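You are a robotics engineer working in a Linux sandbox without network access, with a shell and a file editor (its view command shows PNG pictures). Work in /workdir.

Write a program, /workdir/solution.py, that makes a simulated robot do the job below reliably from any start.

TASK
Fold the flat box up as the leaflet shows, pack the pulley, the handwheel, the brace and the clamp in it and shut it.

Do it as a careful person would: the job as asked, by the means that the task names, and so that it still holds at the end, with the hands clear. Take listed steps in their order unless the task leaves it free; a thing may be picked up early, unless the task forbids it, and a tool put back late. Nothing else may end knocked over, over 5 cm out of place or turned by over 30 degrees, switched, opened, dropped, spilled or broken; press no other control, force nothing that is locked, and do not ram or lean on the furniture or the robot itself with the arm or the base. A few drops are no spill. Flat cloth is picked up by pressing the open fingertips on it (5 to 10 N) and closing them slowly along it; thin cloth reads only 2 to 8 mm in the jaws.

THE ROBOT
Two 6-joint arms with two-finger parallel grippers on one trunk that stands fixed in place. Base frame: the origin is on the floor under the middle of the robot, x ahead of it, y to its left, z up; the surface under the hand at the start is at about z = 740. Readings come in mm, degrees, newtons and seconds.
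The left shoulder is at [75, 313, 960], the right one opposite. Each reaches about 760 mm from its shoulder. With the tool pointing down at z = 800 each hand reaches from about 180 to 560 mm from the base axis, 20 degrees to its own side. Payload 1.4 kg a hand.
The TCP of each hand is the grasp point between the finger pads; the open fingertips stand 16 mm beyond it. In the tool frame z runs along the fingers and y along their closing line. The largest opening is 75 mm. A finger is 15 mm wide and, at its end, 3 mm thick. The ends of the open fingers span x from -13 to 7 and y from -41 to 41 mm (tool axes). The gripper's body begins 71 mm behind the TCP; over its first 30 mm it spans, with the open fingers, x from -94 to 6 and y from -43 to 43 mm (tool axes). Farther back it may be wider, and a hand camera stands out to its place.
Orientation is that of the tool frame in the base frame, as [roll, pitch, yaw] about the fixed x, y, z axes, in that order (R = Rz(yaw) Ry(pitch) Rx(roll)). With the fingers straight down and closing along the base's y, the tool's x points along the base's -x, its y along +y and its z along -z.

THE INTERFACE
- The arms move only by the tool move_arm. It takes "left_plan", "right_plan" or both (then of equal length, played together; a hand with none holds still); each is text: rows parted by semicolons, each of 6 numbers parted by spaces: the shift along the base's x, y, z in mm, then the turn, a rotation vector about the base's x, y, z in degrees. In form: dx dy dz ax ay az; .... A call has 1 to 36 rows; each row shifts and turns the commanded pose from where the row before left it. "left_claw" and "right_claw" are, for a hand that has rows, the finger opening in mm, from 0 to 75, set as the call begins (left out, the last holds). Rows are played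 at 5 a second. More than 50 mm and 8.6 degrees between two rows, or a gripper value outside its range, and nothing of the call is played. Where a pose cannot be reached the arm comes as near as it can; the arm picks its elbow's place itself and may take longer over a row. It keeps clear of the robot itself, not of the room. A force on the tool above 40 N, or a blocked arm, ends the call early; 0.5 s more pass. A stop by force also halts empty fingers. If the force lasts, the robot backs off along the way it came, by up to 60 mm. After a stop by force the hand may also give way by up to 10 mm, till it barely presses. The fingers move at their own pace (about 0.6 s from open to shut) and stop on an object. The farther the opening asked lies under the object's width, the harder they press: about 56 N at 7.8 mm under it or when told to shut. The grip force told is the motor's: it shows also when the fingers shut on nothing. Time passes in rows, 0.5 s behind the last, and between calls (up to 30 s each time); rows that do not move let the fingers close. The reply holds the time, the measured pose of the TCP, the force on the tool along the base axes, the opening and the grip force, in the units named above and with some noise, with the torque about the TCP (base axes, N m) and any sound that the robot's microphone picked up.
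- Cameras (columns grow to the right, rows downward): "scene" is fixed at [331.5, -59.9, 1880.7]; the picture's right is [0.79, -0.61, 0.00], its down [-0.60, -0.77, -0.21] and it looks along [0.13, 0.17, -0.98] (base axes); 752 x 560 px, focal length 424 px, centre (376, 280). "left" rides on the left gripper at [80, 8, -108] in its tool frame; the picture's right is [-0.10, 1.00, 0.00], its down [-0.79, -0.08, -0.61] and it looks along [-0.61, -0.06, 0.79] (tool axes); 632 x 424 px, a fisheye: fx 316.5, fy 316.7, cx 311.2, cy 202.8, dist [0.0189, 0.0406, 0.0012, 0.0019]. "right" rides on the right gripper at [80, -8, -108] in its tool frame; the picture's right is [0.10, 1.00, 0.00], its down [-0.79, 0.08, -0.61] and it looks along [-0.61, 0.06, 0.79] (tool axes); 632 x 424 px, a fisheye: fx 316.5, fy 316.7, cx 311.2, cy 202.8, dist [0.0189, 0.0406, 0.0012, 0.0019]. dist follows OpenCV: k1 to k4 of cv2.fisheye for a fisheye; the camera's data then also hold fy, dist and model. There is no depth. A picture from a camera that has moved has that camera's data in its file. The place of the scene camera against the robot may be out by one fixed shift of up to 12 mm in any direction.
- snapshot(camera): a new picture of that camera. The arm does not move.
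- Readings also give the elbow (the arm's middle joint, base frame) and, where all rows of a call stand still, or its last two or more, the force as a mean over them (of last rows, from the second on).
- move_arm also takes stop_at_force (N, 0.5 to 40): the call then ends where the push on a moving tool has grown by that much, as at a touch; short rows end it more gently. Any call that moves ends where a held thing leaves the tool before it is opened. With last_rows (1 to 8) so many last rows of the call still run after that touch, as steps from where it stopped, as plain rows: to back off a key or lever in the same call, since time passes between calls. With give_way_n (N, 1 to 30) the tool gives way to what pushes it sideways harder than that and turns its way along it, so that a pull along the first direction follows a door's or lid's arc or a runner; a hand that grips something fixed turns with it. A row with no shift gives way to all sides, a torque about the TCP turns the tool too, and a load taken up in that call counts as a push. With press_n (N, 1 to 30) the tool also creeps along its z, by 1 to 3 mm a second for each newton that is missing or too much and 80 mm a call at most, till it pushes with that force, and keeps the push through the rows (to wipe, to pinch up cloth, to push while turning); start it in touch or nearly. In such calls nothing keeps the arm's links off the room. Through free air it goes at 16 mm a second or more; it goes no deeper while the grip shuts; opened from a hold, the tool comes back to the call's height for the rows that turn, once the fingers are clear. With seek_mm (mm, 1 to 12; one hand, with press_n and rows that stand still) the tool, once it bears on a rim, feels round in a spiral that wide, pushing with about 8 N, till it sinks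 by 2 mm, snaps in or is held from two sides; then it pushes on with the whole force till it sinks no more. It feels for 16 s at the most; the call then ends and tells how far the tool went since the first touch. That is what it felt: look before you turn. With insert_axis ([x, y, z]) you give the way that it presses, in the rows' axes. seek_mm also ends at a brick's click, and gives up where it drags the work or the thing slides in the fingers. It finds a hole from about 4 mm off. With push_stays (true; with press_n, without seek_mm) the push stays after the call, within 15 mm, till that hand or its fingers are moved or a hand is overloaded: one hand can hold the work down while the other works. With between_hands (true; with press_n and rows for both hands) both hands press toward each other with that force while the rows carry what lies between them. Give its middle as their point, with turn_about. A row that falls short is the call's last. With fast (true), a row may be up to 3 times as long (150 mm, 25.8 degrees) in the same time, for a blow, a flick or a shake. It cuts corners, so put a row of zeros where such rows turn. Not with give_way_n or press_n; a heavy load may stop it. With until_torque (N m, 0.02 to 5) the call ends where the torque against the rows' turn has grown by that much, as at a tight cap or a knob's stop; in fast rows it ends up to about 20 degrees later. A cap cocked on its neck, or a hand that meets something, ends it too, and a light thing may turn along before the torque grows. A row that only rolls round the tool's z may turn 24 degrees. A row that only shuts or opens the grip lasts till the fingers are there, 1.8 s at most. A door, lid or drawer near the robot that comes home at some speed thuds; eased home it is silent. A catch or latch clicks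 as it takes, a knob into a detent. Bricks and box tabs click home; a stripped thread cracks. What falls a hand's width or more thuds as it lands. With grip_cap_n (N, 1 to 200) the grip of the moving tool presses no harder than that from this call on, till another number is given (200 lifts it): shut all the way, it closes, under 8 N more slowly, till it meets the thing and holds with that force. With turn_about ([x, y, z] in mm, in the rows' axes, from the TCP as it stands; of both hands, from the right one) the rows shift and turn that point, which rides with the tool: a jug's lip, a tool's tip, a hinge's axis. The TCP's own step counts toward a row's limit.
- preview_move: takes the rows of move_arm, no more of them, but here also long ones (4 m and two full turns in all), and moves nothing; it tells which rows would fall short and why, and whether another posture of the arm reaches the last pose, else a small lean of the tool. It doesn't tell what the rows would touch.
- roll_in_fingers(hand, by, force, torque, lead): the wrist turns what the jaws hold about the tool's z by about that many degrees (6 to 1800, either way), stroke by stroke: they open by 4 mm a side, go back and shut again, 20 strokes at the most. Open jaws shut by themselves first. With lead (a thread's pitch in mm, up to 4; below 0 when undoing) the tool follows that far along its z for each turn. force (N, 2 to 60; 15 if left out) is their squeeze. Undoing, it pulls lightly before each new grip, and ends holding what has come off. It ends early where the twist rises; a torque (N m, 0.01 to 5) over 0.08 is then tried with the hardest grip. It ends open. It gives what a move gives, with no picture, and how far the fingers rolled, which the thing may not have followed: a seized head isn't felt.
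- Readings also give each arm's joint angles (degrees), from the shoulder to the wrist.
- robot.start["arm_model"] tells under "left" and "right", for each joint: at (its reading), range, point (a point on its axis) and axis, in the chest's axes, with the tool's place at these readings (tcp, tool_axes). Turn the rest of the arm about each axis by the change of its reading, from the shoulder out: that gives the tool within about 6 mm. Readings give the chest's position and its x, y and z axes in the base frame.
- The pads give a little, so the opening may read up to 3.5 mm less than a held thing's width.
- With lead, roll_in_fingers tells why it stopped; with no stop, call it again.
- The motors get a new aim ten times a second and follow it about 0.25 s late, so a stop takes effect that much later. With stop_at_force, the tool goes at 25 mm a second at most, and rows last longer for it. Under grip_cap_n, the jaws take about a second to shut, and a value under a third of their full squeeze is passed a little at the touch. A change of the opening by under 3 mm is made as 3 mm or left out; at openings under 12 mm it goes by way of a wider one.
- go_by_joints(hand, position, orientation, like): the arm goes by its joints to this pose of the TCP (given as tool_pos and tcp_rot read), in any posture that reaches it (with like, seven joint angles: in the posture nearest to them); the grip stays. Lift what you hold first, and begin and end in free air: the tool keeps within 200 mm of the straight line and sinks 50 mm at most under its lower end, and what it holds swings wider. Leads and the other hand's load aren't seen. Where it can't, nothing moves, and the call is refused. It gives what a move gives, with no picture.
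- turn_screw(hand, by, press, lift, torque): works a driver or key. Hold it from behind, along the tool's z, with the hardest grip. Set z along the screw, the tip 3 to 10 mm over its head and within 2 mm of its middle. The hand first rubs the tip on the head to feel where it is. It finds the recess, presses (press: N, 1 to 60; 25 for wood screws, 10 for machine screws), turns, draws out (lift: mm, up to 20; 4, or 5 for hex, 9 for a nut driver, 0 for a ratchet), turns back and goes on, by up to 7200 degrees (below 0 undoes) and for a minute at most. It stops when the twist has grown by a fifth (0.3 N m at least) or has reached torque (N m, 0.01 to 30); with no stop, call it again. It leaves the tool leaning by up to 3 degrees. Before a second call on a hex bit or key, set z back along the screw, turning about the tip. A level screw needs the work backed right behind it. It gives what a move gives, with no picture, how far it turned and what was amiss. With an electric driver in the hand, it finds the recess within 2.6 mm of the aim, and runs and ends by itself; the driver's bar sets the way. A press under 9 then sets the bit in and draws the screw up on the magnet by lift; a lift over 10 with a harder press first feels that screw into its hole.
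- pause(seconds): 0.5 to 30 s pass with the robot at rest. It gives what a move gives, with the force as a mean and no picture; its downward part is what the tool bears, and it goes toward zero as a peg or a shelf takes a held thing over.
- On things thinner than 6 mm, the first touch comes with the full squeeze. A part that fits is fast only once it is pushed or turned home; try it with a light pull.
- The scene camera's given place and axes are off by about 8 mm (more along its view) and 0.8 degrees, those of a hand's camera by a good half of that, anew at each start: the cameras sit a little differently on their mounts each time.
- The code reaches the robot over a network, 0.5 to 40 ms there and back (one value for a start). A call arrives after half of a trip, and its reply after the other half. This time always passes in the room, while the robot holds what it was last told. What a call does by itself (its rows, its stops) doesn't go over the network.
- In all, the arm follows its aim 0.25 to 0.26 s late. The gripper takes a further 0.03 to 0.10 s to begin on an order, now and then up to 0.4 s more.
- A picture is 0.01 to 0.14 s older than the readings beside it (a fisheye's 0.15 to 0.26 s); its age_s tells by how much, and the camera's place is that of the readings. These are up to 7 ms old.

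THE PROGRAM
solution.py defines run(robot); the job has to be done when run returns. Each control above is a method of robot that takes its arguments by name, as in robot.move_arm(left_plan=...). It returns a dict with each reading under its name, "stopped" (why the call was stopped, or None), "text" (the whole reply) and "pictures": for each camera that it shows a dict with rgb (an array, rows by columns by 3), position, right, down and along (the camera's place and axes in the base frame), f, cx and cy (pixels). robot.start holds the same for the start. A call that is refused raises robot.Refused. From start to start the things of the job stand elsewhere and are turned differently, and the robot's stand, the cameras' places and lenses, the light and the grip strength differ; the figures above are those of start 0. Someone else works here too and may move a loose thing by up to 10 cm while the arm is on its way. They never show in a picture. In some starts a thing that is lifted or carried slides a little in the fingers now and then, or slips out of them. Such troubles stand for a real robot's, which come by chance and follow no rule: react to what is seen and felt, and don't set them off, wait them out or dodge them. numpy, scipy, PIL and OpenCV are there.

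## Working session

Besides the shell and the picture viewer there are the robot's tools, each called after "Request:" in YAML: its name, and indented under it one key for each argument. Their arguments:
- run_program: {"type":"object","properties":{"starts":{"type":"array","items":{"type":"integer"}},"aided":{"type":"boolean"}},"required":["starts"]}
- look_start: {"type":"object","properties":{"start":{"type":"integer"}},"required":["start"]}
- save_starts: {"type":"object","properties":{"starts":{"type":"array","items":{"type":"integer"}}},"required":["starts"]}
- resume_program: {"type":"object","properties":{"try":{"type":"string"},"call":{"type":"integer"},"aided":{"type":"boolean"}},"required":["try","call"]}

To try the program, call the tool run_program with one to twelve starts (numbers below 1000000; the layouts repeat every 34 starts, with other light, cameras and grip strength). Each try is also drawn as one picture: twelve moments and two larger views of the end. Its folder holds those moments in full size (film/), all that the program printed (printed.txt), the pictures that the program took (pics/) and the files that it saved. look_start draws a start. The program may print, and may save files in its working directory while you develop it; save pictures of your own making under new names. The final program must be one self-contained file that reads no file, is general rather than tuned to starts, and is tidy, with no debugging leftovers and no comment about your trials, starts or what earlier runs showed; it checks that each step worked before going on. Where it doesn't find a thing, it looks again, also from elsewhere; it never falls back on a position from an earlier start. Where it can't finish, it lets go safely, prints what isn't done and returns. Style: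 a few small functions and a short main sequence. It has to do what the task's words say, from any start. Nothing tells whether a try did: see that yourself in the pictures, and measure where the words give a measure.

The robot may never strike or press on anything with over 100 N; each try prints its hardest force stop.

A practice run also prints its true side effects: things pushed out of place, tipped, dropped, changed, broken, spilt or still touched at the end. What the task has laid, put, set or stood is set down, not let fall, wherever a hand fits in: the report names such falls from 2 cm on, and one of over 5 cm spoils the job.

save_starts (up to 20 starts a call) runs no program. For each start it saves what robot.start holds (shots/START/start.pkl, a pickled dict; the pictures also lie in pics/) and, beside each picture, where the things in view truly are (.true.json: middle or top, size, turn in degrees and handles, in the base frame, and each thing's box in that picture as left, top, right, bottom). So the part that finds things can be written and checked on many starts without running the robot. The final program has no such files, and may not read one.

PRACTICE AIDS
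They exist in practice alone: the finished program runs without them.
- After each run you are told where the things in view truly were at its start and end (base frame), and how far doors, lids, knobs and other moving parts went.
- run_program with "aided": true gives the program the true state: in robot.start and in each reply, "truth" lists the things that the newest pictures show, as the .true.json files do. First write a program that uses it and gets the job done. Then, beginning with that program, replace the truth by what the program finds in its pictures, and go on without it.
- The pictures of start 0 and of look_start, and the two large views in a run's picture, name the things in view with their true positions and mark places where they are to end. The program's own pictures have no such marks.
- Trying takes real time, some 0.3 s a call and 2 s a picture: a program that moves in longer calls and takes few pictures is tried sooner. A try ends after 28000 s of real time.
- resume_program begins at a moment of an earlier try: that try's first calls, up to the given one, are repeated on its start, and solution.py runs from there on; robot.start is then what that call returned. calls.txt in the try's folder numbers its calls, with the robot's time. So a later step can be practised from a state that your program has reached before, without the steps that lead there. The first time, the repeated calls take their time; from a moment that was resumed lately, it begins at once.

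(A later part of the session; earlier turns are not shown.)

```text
truly, at the start (base frame, mm): flat box middle [408.0, -309.0, 742.0], turned -145.0 degrees; pulley middle [529.0, 67.0, 753.0], turned 156.0 degrees; flat box inside top [409.0, -310.0, 743.0], turned -145.0 degrees; handwheel middle [457.0, 98.0, 753.0], turned 166.0 degrees; brace middle [497.0, -4.0, 753.0], turned 148.0 degrees; clamp middle [426.0, 27.0, 753.0], turned -179.0 degrees; flat box front wall middle [346.0, -220.0, 742.0], turned to 0.0 degrees (shut 90.0, open 0.0); flat box wall top middle [330.0, -197.0, 742.0], turned to -0.0 degrees (shut 90.0, open 0.0); flat box right front ear middle [246.0, -287.0, 741.0], turned to 0.0 degrees (shut 90.0, open 0.0); flat box inner wall middle [315.0, -175.0, 742.0], turned to -0.0 degrees (shut 90.0, open 0.0); flat box right side middle [309.0, -378.0, 742.0], turned to 0.0 degrees (shut 90.0, open 0.0); flat box left front ear middle [444.0, -150.0, 742.0], turned to 0.0 degrees (shut 90.0, open 0.0); fan carrier middle [536.0, 439.0, 764.0], turned 0.0 degrees; flat box left side middle [507.0, -240.0, 742.0], turned to 0.0 degrees (shut 90.0, open 0.0); flat box back wall middle [470.0, -397.0, 742.0], turned to -0.0 degrees (shut 90.0, open 0.0); flat box right back ear middle [371.0, -466.0, 742.0], turned to -0.0 degrees (shut 90.0, open 0.0)
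truly, at the end (base frame, mm): flat box middle [342.0, -239.0, 741.0], turned -178.0 degrees; pulley middle [529.0, 67.0, 753.0], turned 156.0 degrees; flat box inside top [343.0, -240.0, 743.0], turned -178.0 degrees; handwheel middle [457.0, 98.0, 753.0], turned 166.0 degrees; brace middle [497.0, -4.0, 753.0], turned 148.0 degrees; clamp middle [426.0, 27.0, 753.0], turned -179.0 degrees; flat box right lid wing middle [240.0, -457.0, 742.0], turned to 0.1 degrees (shut 90.0, open 0.0); flat box lid middle [351.0, -450.0, 742.0], turned to -0.0 degrees (shut 90.0, open 0.0); flat box lid flap middle [355.0, -548.0, 741.0], turned to 0.0 degrees (shut 90.0, open 0.0); flat box right back ear middle [226.0, -351.0, 742.0], turned to 0.2 degrees (shut 90.0, open 0.0); flat box back wall middle [347.0, -347.0, 742.0], turned to 0.0 degrees (shut 90.0, open 0.0); flat box left lid wing middle [461.0, -449.0, 742.0], turned to 0.0 degrees (shut 90.0, open 0.0); flat box right side middle [222.0, -243.0, 742.0], turned to 0.2 degrees (shut 90.0, open 0.0); flat box left back ear middle [467.0, -342.0, 742.0], turned to 0.8 degrees (shut 90.0, open 0.0); fan carrier middle [536.0, 439.0, 764.0], turned 0.0 degrees; flat box left side middle [463.0, -234.0, 742.0], turned to 0.3 degrees (shut 90.0, open 0.0)
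truly, parts that move: flat box front wall turns from 90 (shut) to 0 (open) degrees: 0 at the start, -0.1 to 0.1 on the way, 0 at the end; flat box wall top turns from 90 (shut) to 0 (open) degrees: -0 at the start, -0.1 to -0 on the way, -0.1 at the end; flat box right front ear turns from 90 (shut) to 0 (open) degrees: 0 at the start, 0 to 0 on the way, 0 at the end; flat box inner wall turns from 90 (shut) to 0 (open) degrees: -0 at the start, -0 to 0.4 on the way, 0.4 at the end; flat box right side turns from 90 (shut) to 0 (open) degrees: 0 at the start, 0 to 0.2 on the way, 0.2 at the end; flat box left front ear turns from 90 (shut) to 0 (open) degrees: 0 at the start, 0 to 0 on the way, 0 at the end; flat box left side turns from 90 (shut) to 0 (open) degrees: 0 at the start, 0 to 0.3 on the way, 0.3 at the end; flat box back wall turns from 90 (shut) to 0 (open) degrees: -0 at the start, -0 to -0 on the way, 0 at the end

start 208: the program ran to its end; ended at 288 s after 128 calls; force stops 0; side effects: none; picture: runs/116_start208/film.png
truly, at the start (base frame, mm): flat box middle [480.0, -304.0, 742.0], turned -19.0 degrees; pulley middle [301.0, 205.0, 753.0], turned -88.0 degrees; flat box inside top [481.0, -303.0, 744.0], turned -19.0 degrees; handwheel middle [303.0, 127.0, 753.0], turned -78.0 degrees; brace middle [379.0, 207.0, 753.0], turned -96.0 degrees; clamp middle [381.0, 129.0, 753.0], turned -63.0 degrees; order tray middle [341.0, 167.0, 745.0], turned -88.0 degrees; flat box left lid wing middle [444.0, -66.0, 742.0], turned to 0.0 degrees (shut 90.0, open 0.0); flat box left back ear middle [401.0, -163.0, 742.0], turned to -0.0 degrees (shut 90.0, open 0.0); flat box left side middle [366.0, -265.0, 742.0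], turned to 0.1 degrees (shut 90.0, open 0.0); flat box lid flap middle [580.0, -11.0, 742.0], turned to -0.0 degrees (shut 90.0, open 0.0); flat box back wall middle [515.0, -202.0, 742.0], turned to -0.1 degrees (shut 90.0, open 0.0); flat box left front ear middle [331.0, -370.0, 742.0], turned to 0.0 degrees (shut 90.0, open 0.0); flat box lid middle [548.0, -104.0, 742.0], turned to -0.0 degrees (shut 90.0, open 0.0); flat box front wall middle [445.0, -407.0, 742.0], turned to -0.0 degrees (shut 90.0, open 0.0); flat box wall top middle [436.0, -433.0, 742.0], turned to -0.0 degrees (shut 90.0, open 0.0)
truly, at the end (base frame, mm): flat box middle [342.0, -204.0, 741.0], turned 178.0 degrees; pulley middle [301.0, 205.0, 753.0], turned -88.0 degrees; flat box inside top [342.0, -206.0, 743.0], turned 178.0 degrees; handwheel middle [303.0, 127.0, 753.0], turned -78.0 degrees; brace middle [379.0, 207.0, 753.0], turned -96.0 degrees; clamp middle [381.0, 129.0, 753.0], turned -63.0 degrees; flat box lid flap middle [331.0, -514.0, 742.0], turned to 0.2 degrees (shut 90.0, open 0.0); flat box right lid wing middle [224.0, -414.0, 742.0], turned to 0.6 degrees (shut 90.0, open 0.0); flat box lid middle [334.0, -415.0, 742.0], turned to -0.0 degrees (shut 90.0, open 0.0); flat box right back ear middle [218.0, -307.0, 742.0], turned to 0.2 degrees (shut 90.0, open 0.0); flat box back wall middle [338.0, -312.0, 742.0], turned to 0.0 degrees (shut 90.0, open 0.0); flat box left lid wing middle [445.0, -423.0, 742.0], turned to 0.2 degrees (shut 90.0, open 0.0); flat box left back ear middle [458.0, -316.0, 742.0], turned to 0.3 degrees (shut 90.0, open 0.0); flat box right side middle [221.0, -200.0, 742.0], turned to 0.1 degrees (shut 90.0, open 0.0); folded teal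 t-shirt middle [411.0, -791.0, 771.0], turned -89.0 degrees; fan carrier middle [586.0, 489.0, 764.0], turned 0.0 degrees
truly, parts that move: flat box left lid wing turns from 90 (shut) to 0 (open) degrees: 0 at the start, 0 to 0.2 on the way, 0.2 at the end; flat box left back ear turns from 90 (shut) to 0 (open) degrees: -0 at the start, -0 to 0.8 on the way, 0.3 at the end; flat box left side turns from 90 (shut) to 0 (open) degrees: 0.1 at the start, -0.2 to 0.3 on the way, 0.2 at the end; flat box lid flap turns from 90 (shut) to 0 (open) degrees: -0 at the start, -0 to 0.3 on the way, 0.2 at the end; flat box back wall turns from 90 (shut) to 0 (open) degrees: -0.1 at the start, -0.1 to 0.1 on the way, 0 at the end; flat box left front ear turns from 90 (shut) to 0 (open) degrees: 0 at the start, -0.2 to 0.1 on the way, 0.1 at the end; flat box lid turns from 90 (shut) to 0 (open) degrees: -0 at the start, -0.1 to 0.1 on the way, -0 at the end; flat box front wall turns from 90 (shut) to 0 (open) degrees: -0 at the start, -0.2 to 0.1 on the way, 0 at the end

start 217: the program ran to its end; ended at 237 s after 101 calls; force stops 0; side effects: none; picture: runs/116_start217/film.png
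truly, at the start (base frame, mm): flat box middle [467.0, -256.0, 741.0], turned -36.0 degrees; pulley middle [596.0, 115.0, 753.0], turned 95.0 degrees; flat box inside top [468.0, -255.0, 743.0], turned -36.0 degrees; handwheel middle [589.0, 192.0, 753.0], turned 105.0 degrees; brace middle [518.0, 108.0, 753.0], turned 87.0 degrees; clamp middle [511.0, 186.0, 753.0], turned 120.0 degrees; flat box left side middle [369.0, -186.0, 741.0], turned to 0.0 degrees (shut 90.0, open 0.0); flat box left front ear middle [305.0, -275.0, 741.0], turned to -0.0 degrees (shut 90.0, open 0.0); flat box left back ear middle [432.0, -98.0, 741.0], turned to 0.0 degrees (shut 90.0, open 0.0); flat box front wall middle [404.0, -344.0, 741.0], turned to -0.0 degrees (shut 90.0, open 0.0); flat box back wall middle [530.0, -168.0, 741.0], turned to -0.0 degrees (shut 90.0, open 0.0); flat box wall top middle [388.0, -366.0, 741.0], turned to -0.0 degrees (shut 90.0, open 0.0); flat box inner wall middle [372.0, -388.0, 741.0], turned to -0.0 degrees (shut 90.0, open 0.0); flat box left lid wing middle [502.0, -17.0, 741.0], turned to 0.0 degrees (shut 90.0, open 0.0); flat box lid middle [590.0, -84.0, 741.0], turned to 0.0 degrees (shut 90.0, open 0.0); flat box right side middle [565.0, -326.0, 741.0], turned to 0.0 degrees (shut 90.0, open 0.0)
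truly, at the end (base frame, mm): flat box middle [342.0, -205.0, 741.0], turned 179.0 degrees; pulley middle [596.0, 115.0, 753.0], turned 95.0 degrees; flat box inside top [342.0, -207.0, 743.0], turned 179.0 degrees; handwheel middle [589.0, 192.0, 753.0], turned 105.0 degrees; brace middle [518.0, 108.0, 753.0], turned 87.0 degrees; clamp middle [511.0, 186.0, 753.0], turned 120.0 degrees; flat box right lid wing middle [227.0, -418.0, 742.0], turned to 0.2 degrees (shut 90.0, open 0.0); flat box lid flap middle [336.0, -515.0, 742.0], turned to 0.1 degrees (shut 90.0, open 0.0); flat box lid middle [338.0, -417.0, 742.0], turned to -0.0 degrees (shut 90.0, open 0.0); flat box right back ear middle [219.0, -311.0, 742.0], turned to 0.2 degrees (shut 90.0, open 0.0); flat box back wall middle [340.0, -314.0, 742.0], turned to 0.0 degrees (shut 90.0, open 0.0); flat box left lid wing middle [448.0, -422.0, 742.0], turned to 0.1 degrees (shut 90.0, open 0.0); flat box left back ear middle [460.0, -315.0, 742.0], turned to 0.4 degrees (shut 90.0, open 0.0); flat box right side middle [221.0, -203.0, 742.0], turned to 0.2 degrees (shut 90.0, open 0.0); folded teal t-shirt middle [461.0, -791.0, 771.0], turned -89.0 degrees; folded teal t-shirt middle [469.0, -787.0, 750.0], turned -91.0 degrees
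truly, parts that move: flat box left side turns from 90 (shut) to 0 (open) degrees: 0 at the start, -0.1 to 0.4 on the way, 0.4 at the end; flat box left front ear turns from 90 (shut) to 0 (open) degrees: -0 at the start, -0 to 0.2 on the way, 0.2 at the end; flat box left back ear turns from 90 (shut) to 0 (open) degrees: 0 at the start, -0.1 to 0.4 on the way, 0.4 at the end; flat box front wall turns from 90 (shut) to 0 (open) degrees: -0 at the start, -0.2 to 0.1 on the way, 0.1 at the end; flat box back wall turns from 90 (shut) to 0 (open) degrees: -0 at the start, -0 to 0.1 on the way, 0 at the end; flat box wall top turns from 90 (shut) to 0 (open) degrees: -0 at the start, -0.2 to -0 on the way, -0 at the end; flat box inner wall turns from 90 (shut) to 0 (open) degrees: -0 at the start, -0 to 0.2 on the way, 0 at the end; flat box left lid wing turns from 90 (shut) to 0 (open) degrees: 0 at the start, 0 to 0.1 on the way, 0.1 at the end

start 233: the program ran to its end; ended at 318 s after 139 calls; force stops 0; side effects: none; picture: runs/116_start233/film.png
truly, at the start (base frame, mm): flat box middle [499.0, -370.0, 742.0], turned -5.0 degrees; pulley middle [408.0, 158.0, 753.0], turned 152.0 degrees; flat box inside top [499.0, -368.0, 744.0], turned -5.0 degrees; handwheel middle [339.0, 195.0, 753.0], turned 162.0 degrees; brace middle [372.0, 89.0, 753.0], turned 144.0 degrees; clamp middle [303.0, 126.0, 753.0], turned 177.0 degrees; order tray middle [355.0, 142.0, 745.0], turned 152.0 degrees; flat box left back ear middle [389.0, -251.0, 742.0], turned to -0.0 degrees (shut 90.0, open 0.0); flat box left lid wing middle [409.0, -146.0, 742.0], turned to 0.0 degrees (shut 90.0, open 0.0); flat box left side middle [379.0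, -359.0, 742.0], turned to 0.0 degrees (shut 90.0, open 0.0); flat box back wall middle [509.0, -262.0, 743.0], turned to -0.2 degrees (shut 90.0, open 0.0); flat box lid flap middle [528.0, -62.0, 742.0], turned to -0.0 degrees (shut 90.0, open 0.0); flat box lid middle [519.0, -160.0, 742.0], turned to -0.0 degrees (shut 90.0, open 0.0); flat box left front ear middle [368.0, -468.0, 742.0], turned to 0.1 degrees (shut 90.0, open 0.0); flat box front wall middle [488.0, -478.0, 742.0], turned to -0.0 degrees (shut 90.0, open 0.0); flat box right back ear middle [629.0, -274.0, 743.0], turned to 0.1 degrees (shut 90.0, open 0.0)
truly, at the end (base frame, mm): flat box middle [330.0, -209.0, 741.0], turned -176.0 degrees; pulley middle [408.0, 158.0, 753.0], turned 152.0 degrees; flat box inside top [330.0, -211.0, 743.0], turned -176.0 degrees; handwheel middle [339.0, 195.0, 753.0], turned 162.0 degrees; brace middle [372.0, 89.0, 753.0], turned 144.0 degrees; clamp middle [303.0, 126.0, 753.0], turned 177.0 degrees; flat box right lid wing middle [234.0, -431.0, 742.0], turned to 0.0 degrees (shut 90.0, open 0.0); flat box lid flap middle [351.0, -518.0, 742.0], turned to 0.4 degrees (shut 90.0, open 0.0); flat box lid middle [344.0, -420.0, 742.0], turned to -0.0 degrees (shut 90.0, open 0.0); flat box right back ear middle [217.0, -325.0, 742.0], turned to 0.2 degrees (shut 90.0, open 0.0); flat box back wall middle [337.0, -317.0, 742.0], turned to 0.0 degrees (shut 90.0, open 0.0); flat box left lid wing middle [455.0, -416.0, 742.0], turned to 0.2 degrees (shut 90.0, open 0.0); flat box left back ear middle [458.0, -309.0, 742.0], turned to 0.2 degrees (shut 90.0, open 0.0); flat box right side middle [210.0, -218.0, 742.0], turned to 0.4 degrees (shut 90.0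, open 0.0); fan carrier middle [586.0, 439.0, 764.0], turned 0.0 degrees; folded teal t-shirt middle [411.0, -841.0, 771.0], turned -89.0 degrees
truly, parts that move: flat box left back ear turns from 90 (shut) to 0 (open) degrees: -0 at the start, -0 to 0.3 on the way, 0.2 at the end; flat box left lid wing turns from 90 (shut) to 0 (open) degrees: 0 at the start, 0 to 0.3 on the way, 0.2 at the end; flat box left side turns from 90 (shut) to 0 (open) degrees: 0 at the start, -0.1 to 0.5 on the way, 0.2 at the end; flat box back wall turns from 90 (shut) to 0 (open) degrees: -0.2 at the start, -0.2 to 0.1 on the way, 0 at the end; flat box lid flap turns from 90 (shut) to 0 (open) degrees: -0 at the start, -0 to 0.4 on the way, 0.4 at the end; flat box lid turns from 90 (shut) to 0 (open) degrees: -0 at the start, -0.1 to -0 on the way, -0 at the end; flat box left front ear turns from 90 (shut) to 0 (open) degrees: 0.1 at the start, 0 to 0.2 on the way, 0.2 at the end; flat box front wall turns from 90 (shut) to 0 (open) degrees: -0 at the start, -0.5 to 0.1 on the way, 0.1 at the end

start 236: the program ran to its end; ended at 204 s after 88 calls; force stops 0; side effects: none; picture: runs/116_start236/film.png
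truly, at the start (base frame, mm): flat box middle [429.0, -92.0, 741.0], turned -71.0 degrees; pulley middle [426.0, 138.0, 753.0], turned 51.0 degrees; flat box inside top [431.0, -91.0, 743.0], turned -71.0 degrees; handwheel middle [475.0, 199.0, 753.0], turned 61.0 degrees; brace middle [365.0, 187.0, 753.0], turned 43.0 degrees; clamp middle [414.0, 248.0, 753.0], turned 76.0 degrees; flat box front wall middle [327.0, -127.0, 742.0], turned to -0.0 degrees (shut 90.0, open 0.0); flat box wall top middle [301.0, -135.0, 741.0], turned to 0.0 degrees (shut 90.0, open 0.0); order tray middle [420.0, 193.0, 745.0], turned 51.0 degrees; flat box inner wall middle [275.0, -144.0, 741.0], turned to 0.0 degrees (shut 90.0, open 0.0); flat box left front ear middle [287.0, -13.0, 742.0], turned to 0.0 degrees (shut 90.0, open 0.0); flat box left side middle [391.0, 22.0, 742.0], turned to 0.0 degrees (shut 90.0, open 0.0); flat box right front ear middle [364.0, -241.0, 742.0], turned to -0.0 degrees (shut 90.0, open 0.0); flat box right side middle [468.0, -206.0, 742.0], turned to 0.0 degrees (shut 90.0, open 0.0); flat box left back ear middle [493.0, 57.0, 741.0], turned to 0.0 degrees (shut 90.0, open 0.0); flat box back wall middle [532.0, -57.0, 742.0], turned to 0.3 degrees (shut 90.0, open 0.0)
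truly, at the end (base frame, mm): flat box middle [327.0, -199.0, 742.0], turned -179.0 degrees; pulley middle [426.0, 138.0, 753.0], turned 51.0 degrees; flat box inside top [327.0, -200.0, 743.0], turned -179.0 degrees; handwheel middle [475.0, 199.0, 753.0], turned 61.0 degrees; brace middle [365.0, 187.0, 753.0], turned 43.0 degrees; clamp middle [414.0, 248.0, 753.0], turned 76.0 degrees; flat box lid flap middle [335.0, -508.0, 741.0], turned to -0.0 degrees (shut 90.0, open 0.0); flat box right lid wing middle [222.0, -416.0, 742.0], turned to 1.3 degrees (shut 90.0, open 0.0); flat box lid middle [333.0, -410.0, 741.0], turned to 0.0 degrees (shut 90.0, open 0.0); flat box right back ear middle [210.0, -309.0, 742.0], turned to 0.1 degrees (shut 90.0, open 0.0); flat box left lid wing middle [443.0, -410.0, 742.0], turned to 0.1 degrees (shut 90.0, open 0.0); flat box back wall middle [330.0, -307.0, 741.0], turned to 0.0 degrees (shut 90.0, open 0.0); flat box left back ear middle [450.0, -303.0, 742.0], turned to 0.3 degrees (shut 90.0, open 0.0); folded teal t-shirt middle [461.0, -741.0, 771.0], turned -89.0 degrees; folded teal t-shirt middle [469.0, -737.0, 750.0], turned -91.0 degrees; flat box right side middle [207.0, -202.0, 742.0], turned to 0.2 degrees (shut 90.0, open 0.0)
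truly, parts that move: flat box front wall turns from 90 (shut) to 0 (open) degrees: -0 at the start, -0.1 to 0.1 on the way, -0 at the end; flat box wall top turns from 90 (shut) to 0 (open) degrees: 0 at the start, -0.2 to 0 on the way, -0.1 at the end; flat box inner wall turns from 90 (shut) to 0 (open) degrees: 0 at the start, 0 to 0.2 on the way, 0.2 at the end; flat box left front ear turns from 90 (shut) to 0 (open) degrees: 0 at the start, 0 to 0 on the way, 0 at the end; flat box left side turns from 90 (shut) to 0 (open) degrees: 0 at the start, -0.1 to 0.3 on the way, 0.3 at the end; flat box right front ear turns from 90 (shut) to 0 (open) degrees: -0 at the start, -0 to -0 on the way, -0 at the end; flat box right side turns from 90 (shut) to 0 (open) degrees: 0 at the start, -0.1 to 0.2 on the way, 0.2 at the end; flat box left back ear turns from 90 (shut) to 0 (open) degrees: 0 at the start, 0 to 0.3 on the way, 0.3 at the end

start 215: the program ran to its end; ended at 155 s after 68 calls; force stops 0; side effects: none; picture: runs/116_start215/film.png
truly, at the start (base frame, mm): flat box middle [422.0, -280.0, 741.0], turned -126.0 degrees; pulley middle [566.0, 168.0, 753.0], turned 125.0 degrees; flat box inside top [423.0, -281.0, 743.0], turned -126.0 degrees; handwheel middle [522.0, 232.0, 753.0], turned 135.0 degrees; brace middle [502.0, 124.0, 753.0], turned 117.0 degrees; clamp middle [458.0, 188.0, 753.0], turned 150.0 degrees; flat box inner wall middle [291.0, -183.0, 741.0], turned to -0.0 degrees (shut 90.0, open 0.0); flat box wall top middle [312.0, -199.0, 741.0], turned to -0.0 degrees (shut 90.0, open 0.0); flat box front wall middle [334.0, -216.0, 741.0], turned to -0.0 degrees (shut 90.0, open 0.0); flat box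 left front ear middle [404.0, -117.0, 741.0], turned to -0.0 degrees (shut 90.0, open 0.0); flat box right front ear middle [262.0, -312.0, 741.0], turned to -0.0 degrees (shut 90.0, open 0.0); flat box left side middle [493.0, -182.0, 741.0], turned to 0.0 degrees (shut 90.0, open 0.0); flat box right side middle [350.0, -377.0, 741.0], turned to 0.0 degrees (shut 90.0, open 0.0); flat box back wall middle [509.0, -344.0, 741.0], turned to -0.0 degrees (shut 90.0, open 0.0); flat box left back ear middle [580.0, -246.0, 741.0], turned to 0.0 degrees (shut 90.0, open 0.0); flat box right back ear middle [437.0, -441.0, 741.0], turned to 0.0 degrees (shut 90.0, open 0.0)
truly, at the end (base frame, mm): flat box middle [355.0, -211.0, 741.0], turned 179.0 degrees; pulley middle [566.0, 168.0, 753.0], turned 125.0 degrees; flat box inside top [355.0, -212.0, 743.0], turned 179.0 degrees; handwheel middle [522.0, 232.0, 753.0], turned 135.0 degrees; brace middle [502.0, 124.0, 753.0], turned 117.0 degrees; clamp middle [458.0, 188.0, 753.0], turned 150.0 degrees; flat box right lid wing middle [243.0, -424.0, 742.0], turned to 0.1 degrees (shut 90.0, open 0.0); flat box lid flap middle [352.0, -520.0, 741.0], turned to 0.0 degrees (shut 90.0, open 0.0); flat box lid middle [353.0, -422.0, 741.0], turned to -0.0 degrees (shut 90.0, open 0.0); flat box right back ear middle [234.0, -317.0, 742.0], turned to 0.2 degrees (shut 90.0, open 0.0); flat box back wall middle [354.0, -319.0, 742.0], turned to 0.0 degrees (shut 90.0, open 0.0); flat box left lid wing middle [464.0, -426.0, 742.0], turned to 0.0 degrees (shut 90.0, open 0.0); flat box left back ear middle [475.0, -320.0, 742.0], turned to 0.3 degrees (shut 90.0, open 0.0); flat box right side middle [235.0, -209.0,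 742.0], turned to 0.2 degrees (shut 90.0, open 0.0); folded teal t-shirt middle [461.0, -791.0, 771.0], turned -89.0 degrees; flat box left side middle [476.0, -212.0, 742.0], turned to 0.3 degrees (shut 90.0, open 0.0)
truly, parts that move: flat box inner wall turns from 90 (shut) to 0 (open) degrees: -0 at the start, -0 to 0.3 on the way, 0.3 at the end; flat box wall top turns from 90 (shut) to 0 (open) degrees: -0 at the start, -0 to 0.1 on the way, 0 at the end; flat box front wall turns from 90 (shut) to 0 (open) degrees: -0 at the start, -0 to 0.1 on the way, 0.1 at the end; flat box left front ear turns from 90 (shut) to 0 (open) degrees: -0 at the start, -0 to -0 on the way, 0 at the end; flat box right front ear turns from 90 (shut) to 0 (open) degrees: -0 at the start, -0 to 0.1 on the way, 0.1 at the end; flat box left side turns from 90 (shut) to 0 (open) degrees: 0 at the start, 0 to 0.3 on the way, 0.3 at the end; flat box right side turns from 90 (shut) to 0 (open) degrees: 0 at the start, 0 to 0.2 on the way, 0.2 at the end; flat box back wall turns from 90 (shut) to 0 (open) degrees: -0 at the start, -0 to -0 on the way, 0 at the end

start 218: the program ran to its end; ended at 196 s after 86 calls; force stops 0; side effects: none; picture: runs/116_start218/film.png
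truly, at the start (base frame, mm): flat box middle [355.0, -257.0, 742.0], turned -130.0 degrees; pulley middle [508.0, 94.0, 753.0], turned 95.0 degrees; flat box inside top [356.0, -258.0, 743.0], turned -130.0 degrees; handwheel middle [501.0, 171.0, 753.0], turned 105.0 degrees; brace middle [430.0, 87.0, 753.0], turned 87.0 degrees; clamp middle [424.0, 165.0, 753.0], turned 120.0 degrees; flat box left side middle [432.0, -165.0, 742.0], turned to -0.0 degrees (shut 90.0, open 0.0); flat box front wall middle [272.0, -187.0, 742.0], turned to -0.0 degrees (shut 90.0, open 0.0); flat box left front ear middle [348.0, -94.0, 742.0], turned to -0.0 degrees (shut 90.0, open 0.0); flat box wall top middle [251.0, -170.0, 742.0], turned to 0.0 degrees (shut 90.0, open 0.0); flat box back wall middle [437.0, -327.0, 742.0], turned to -0.0 degrees (shut 90.0, open 0.0); flat box left back ear middle [515.0, -235.0, 742.0], turned to -0.0 degrees (shut 90.0, open 0.0); flat box inner wall middle [230.0, -152.0, 742.0], turned to 0.0 degrees (shut 90.0, open 0.0); flat box right side middle [277.0, -349.0, 742.0], turned to -0.0 degrees (shut 90.0, open 0.0); flat box right front ear middle [193.0, -278.0, 742.0], turned to -0.0 degrees (shut 90.0, open 0.0); flat box right back ear middle [359.0, -419.0, 742.0], turned to -0.0 degrees (shut 90.0, open 0.0)
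truly, at the end (base frame, mm): flat box middle [354.0, -201.0, 741.0], turned -179.0 degrees; pulley middle [508.0, 94.0, 753.0], turned 95.0 degrees; flat box inside top [354.0, -203.0, 743.0], turned -179.0 degrees; handwheel middle [501.0, 171.0, 753.0], turned 105.0 degrees; brace middle [430.0, 87.0, 753.0], turned 87.0 degrees; clamp middle [424.0, 165.0, 753.0], turned 120.0 degrees; flat box right lid wing middle [247.0, -418.0, 742.0], turned to 0.1 degrees (shut 90.0, open 0.0); flat box lid flap middle [359.0, -511.0, 741.0], turned to 0.0 degrees (shut 90.0, open 0.0); flat box lid middle [358.0, -413.0, 741.0], turned to -0.0 degrees (shut 90.0, open 0.0); flat box right back ear middle [235.0, -311.0, 742.0], turned to 0.2 degrees (shut 90.0, open 0.0); flat box back wall middle [356.0, -310.0, 741.0], turned to 0.0 degrees (shut 90.0, open 0.0); flat box left lid wing middle [468.0, -414.0, 742.0], turned to 0.1 degrees (shut 90.0, open 0.0); fan carrier middle [536.0, 489.0, 764.0], turned 0.0 degrees; flat box right side middle [233.0, -203.0, 742.0], turned to 0.2 degrees (shut 90.0, open 0.0); flat box left back ear middle [476.0, -307.0, 742.0], turned to 0.3 degrees (shut 90.0, open 0.0); folded teal t-shirt middle [361.0, -791.0, 771.0], turned -89.0 degrees
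truly, parts that move: flat box left side turns from 90 (shut) to 0 (open) degrees: -0 at the start, -0 to 0.2 on the way, 0.2 at the end; flat box front wall turns from 90 (shut) to 0 (open) degrees: -0 at the start, -0 to 0.2 on the way, -0 at the end; flat box left front ear turns from 90 (shut) to 0 (open) degrees: -0 at the start, -0.1 to 0.2 on the way, 0.2 at the end; flat box wall top turns from 90 (shut) to 0 (open) degrees: 0 at the start, 0 to 0.5 on the way, 0.5 at the end; flat box back wall turns from 90 (shut) to 0 (open) degrees: -0 at the start, -0 to -0 on the way, 0 at the end; flat box left back ear turns from 90 (shut) to 0 (open) degrees: -0 at the start, -0 to 0.3 on the way, 0.3 at the end; flat box inner wall turns from 90 (shut) to 0 (open) degrees: 0 at the start, 0 to 0.5 on the way, 0.5 at the end; flat box right side turns from 90 (shut) to 0 (open) degrees: -0 at the start, -0 to 0.2 on the way, 0.2 at the end

start 206: the program ran to its end; ended at 157 s after 65 calls; force stops 0; side effects: none; picture: runs/116_start206/film.png
truly, at the start (base frame, mm): flat box middle [381.0, -256.0, 741.0], turned -140.0 degrees; pulley middle [374.0, 225.0, 753.0], turned 180.0 degrees; flat box inside top [382.0, -257.0, 743.0], turned -140.0 degrees; handwheel middle [296.0, 225.0, 753.0], turned -170.0 degrees; brace middle [374.0, 147.0, 753.0], turned 172.0 degrees; clamp middle [296.0, 147.0, 753.0], turned -155.0 degrees; flat box inner wall middle [276.0, -131.0, 741.0], turned to -0.0 degrees (shut 90.0, open 0.0); flat box wall top middle [293.0, -152.0, 741.0], turned to -0.0 degrees (shut 90.0, open 0.0); flat box front wall middle [311.0, -173.0, 741.0], turned to -0.0 degrees (shut 90.0, open 0.0); order tray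 middle [335.0, 186.0, 745.0], turned 180.0 degrees; flat box left front ear middle [402.0, -94.0, 741.0], turned to -0.0 degrees (shut 90.0, open 0.0); flat box left side middle [473.0, -178.0, 741.0], turned to 0.0 degrees (shut 90.0, open 0.0); flat box right front ear middle [218.0, -249.0, 741.0], turned to -0.0 degrees (shut 90.0, open 0.0); flat box right side middle [288.0, -333.0, 741.0], turned to 0.0 degrees (shut 90.0, open 0.0); flat box back wall middle [450.0, -339.0, 741.0], turned to -0.0 degrees (shut 90.0, open 0.0); flat box left back ear middle [542.0, -261.0, 741.0], turned to 0.0 degrees (shut 90.0, open 0.0)
truly, at the end (base frame, mm): flat box middle [354.0, -210.0, 741.0], turned -179.0 degrees; pulley middle [374.0, 225.0, 753.0], turned 180.0 degrees; flat box inside top [354.0, -212.0, 743.0], turned -179.0 degrees; handwheel middle [296.0, 225.0, 753.0], turned -170.0 degrees; brace middle [374.0, 147.0, 753.0], turned 172.0 degrees; clamp middle [296.0, 147.0, 753.0], turned -155.0 degrees; flat box right lid wing middle [247.0, -426.0, 742.0], turned to 0.0 degrees (shut 90.0, open 0.0); flat box lid flap middle [359.0, -520.0, 741.0], turned to 0.0 degrees (shut 90.0, open 0.0); flat box lid middle [357.0, -422.0, 742.0], turned to -0.0 degrees (shut 90.0, open 0.0); flat box right back ear middle [235.0, -320.0, 742.0], turned to 0.1 degrees (shut 90.0, open 0.0); flat box back wall middle [355.0, -319.0, 742.0], turned to 0.0 degrees (shut 90.0, open 0.0); flat box left lid wing middle [468.0, -423.0, 742.0], turned to 0.0 degrees (shut 90.0, open 0.0); fan carrier middle [536.0, 489.0, 764.0], turned 0.0 degrees; flat box right side middle [233.0, -212.0, 742.0], turned to 0.1 degrees (shut 90.0, open 0.0); flat box left back ear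 middle [476.0, -316.0, 742.0], turned to 0.2 degrees (shut 90.0, open 0.0); folded teal t-shirt middle [361.0, -791.0, 771.0], turned -89.0 degrees
truly, parts that move: flat box inner wall turns from 90 (shut) to 0 (open) degrees: -0 at the start, -0 to 0.3 on the way, 0.3 at the end; flat box wall top turns from 90 (shut) to 0 (open) degrees: -0 at the start, -0.2 to -0 on the way, -0.2 at the end; flat box front wall turns from 90 (shut) to 0 (open) degrees: -0 at the start, -0 to 0.1 on the way, 0.1 at the end; flat box left front ear turns from 90 (shut) to 0 (open) degrees: -0 at the start, -0 to 0.2 on the way, 0.2 at the end; flat box left side turns from 90 (shut) to 0 (open) degrees: 0 at the start, 0 to 0.3 on the way, 0.3 at the end; flat box right front ear turns from 90 (shut) to 0 (open) degrees: -0 at the start, -0 to -0 on the way, 0 at the end; flat box right side turns from 90 (shut) to 0 (open) degrees: 0 at the start, 0 to 0.1 on the way, 0.1 at the end; flat box back wall turns from 90 (shut) to 0 (open) degrees: -0 at the start, -0 to -0 on the way, 0 at the end

start 230: the program ran to its end; ended at 157 s after 68 calls; force stops 0; side effects: none; picture: runs/116_start230/film.png
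truly, at the start (base frame, mm): flat box middle [503.0, -153.0, 742.0], turned -136.0 degrees; pulley middle [486.0, 290.0, 753.0], turned -66.0 degrees; flat box inside top [504.0, -154.0, 744.0], turned -136.0 degrees; handwheel middle [519.0, 219.0, 753.0], turned -56.0 degrees; brace middle [557.0, 322.0, 753.0], turned -74.0 degrees; clamp middle [590.0, 251.0, 753.0], turned -41.0 degrees; flat box inner wall middle [390.0, -35.0, 742.0], turned to -0.0 degrees (shut 90.0, open 0.0); flat box right front ear middle [340.0, -157.0, 742.0], turned to 0.0 degrees (shut 90.0, open 0.0); flat box wall top middle [409.0, -55.0, 742.0], turned to -0.0 degrees (shut 90.0, open 0.0); flat box front wall middle [428.0, -75.0, 742.0], turned to -0.0 degrees (shut 90.0, open 0.0); flat box right side middle [415.0, -236.0, 742.0], turned to 0.0 degrees (shut 90.0, open 0.0); flat box left front ear middle [514.0, 10.0, 743.0], turned to -0.0 degrees (shut 90.0, open 0.0); fan carrier middle [636.0, 589.0, 764.0], turned 0.0 degrees; flat box left side middle [590.0, -70.0, 743.0], turned to -0.0 degrees (shut 90.0, open 0.0); flat box right back ear middle [490.0, -314.0, 742.0], turned to -0.0 degrees (shut 90.0, open 0.0); flat box back wall middle [577.0, -231.0, 742.0], turned to -0.0 degrees (shut 90.0, open 0.0)
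truly, at the end (base frame, mm): flat box middle [335.0, -210.0, 742.0], turned -178.0 degrees; pulley middle [486.0, 290.0, 753.0], turned -66.0 degrees; flat box inside top [335.0, -211.0, 743.0], turned -178.0 degrees; handwheel middle [519.0, 219.0, 753.0], turned -56.0 degrees; brace middle [557.0, 322.0, 753.0], turned -74.0 degrees; clamp middle [590.0, 251.0, 753.0], turned -41.0 degrees; flat box right lid wing middle [230.0, -427.0, 742.0], turned to 0.0 degrees (shut 90.0, open 0.0); flat box lid flap middle [343.0, -519.0, 742.0], turned to -0.1 degrees (shut 90.0, open 0.0); flat box lid middle [340.0, -421.0, 742.0], turned to 0.0 degrees (shut 90.0, open 0.0); flat box right back ear middle [217.0, -320.0, 742.0], turned to 0.4 degrees (shut 90.0, open 0.0); flat box back wall middle [337.0, -318.0, 741.0], turned to 0.0 degrees (shut 90.0, open 0.0); flat box left lid wing middle [451.0, -421.0, 742.0], turned to 1.1 degrees (shut 90.0, open 0.0); folded teal t-shirt middle [461.0, -691.0, 771.0], turned -89.0 degrees; flat box left back ear middle [458.0, -314.0, 742.0], turned to 0.2 degrees (shut 90.0, open 0.0); folded teal t-shirt middle [469.0, -687.0, 750.0], turned -91.0 degrees; flat box right side middle [214.0, -213.0, 742.0], turned to 0.8 degrees (shut 90.0, open 0.0)
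truly, parts that move: flat box inner wall turns from 90 (shut) to 0 (open) degrees: -0 at the start, -0 to 0.2 on the way, 0.2 at the end; flat box right front ear turns from 90 (shut) to 0 (open) degrees: 0 at the start, 0 to 0.2 on the way, 0.2 at the end; flat box wall top turns from 90 (shut) to 0 (open) degrees: -0 at the start, -0.2 to -0 on the way, -0.2 at the end; flat box front wall turns from 90 (shut) to 0 (open) degrees: -0 at the start, -0 to 0.1 on the way, -0 at the end; flat box right side turns from 90 (shut) to 0 (open) degrees: 0 at the start, 0 to 0.8 on the way, 0.8 at the end; flat box left front ear turns from 90 (shut) to 0 (open) degrees: -0 at the start, -0 to 0.2 on the way, 0.2 at the end; flat box left side turns from 90 (shut) to 0 (open) degrees: -0 at the start, -0 to 0.3 on the way, 0.3 at the end; flat box right back ear turns from 90 (shut) to 0 (open) degrees: -0 at the start, -0 to 0.4 on the way, 0.4 at the end
```

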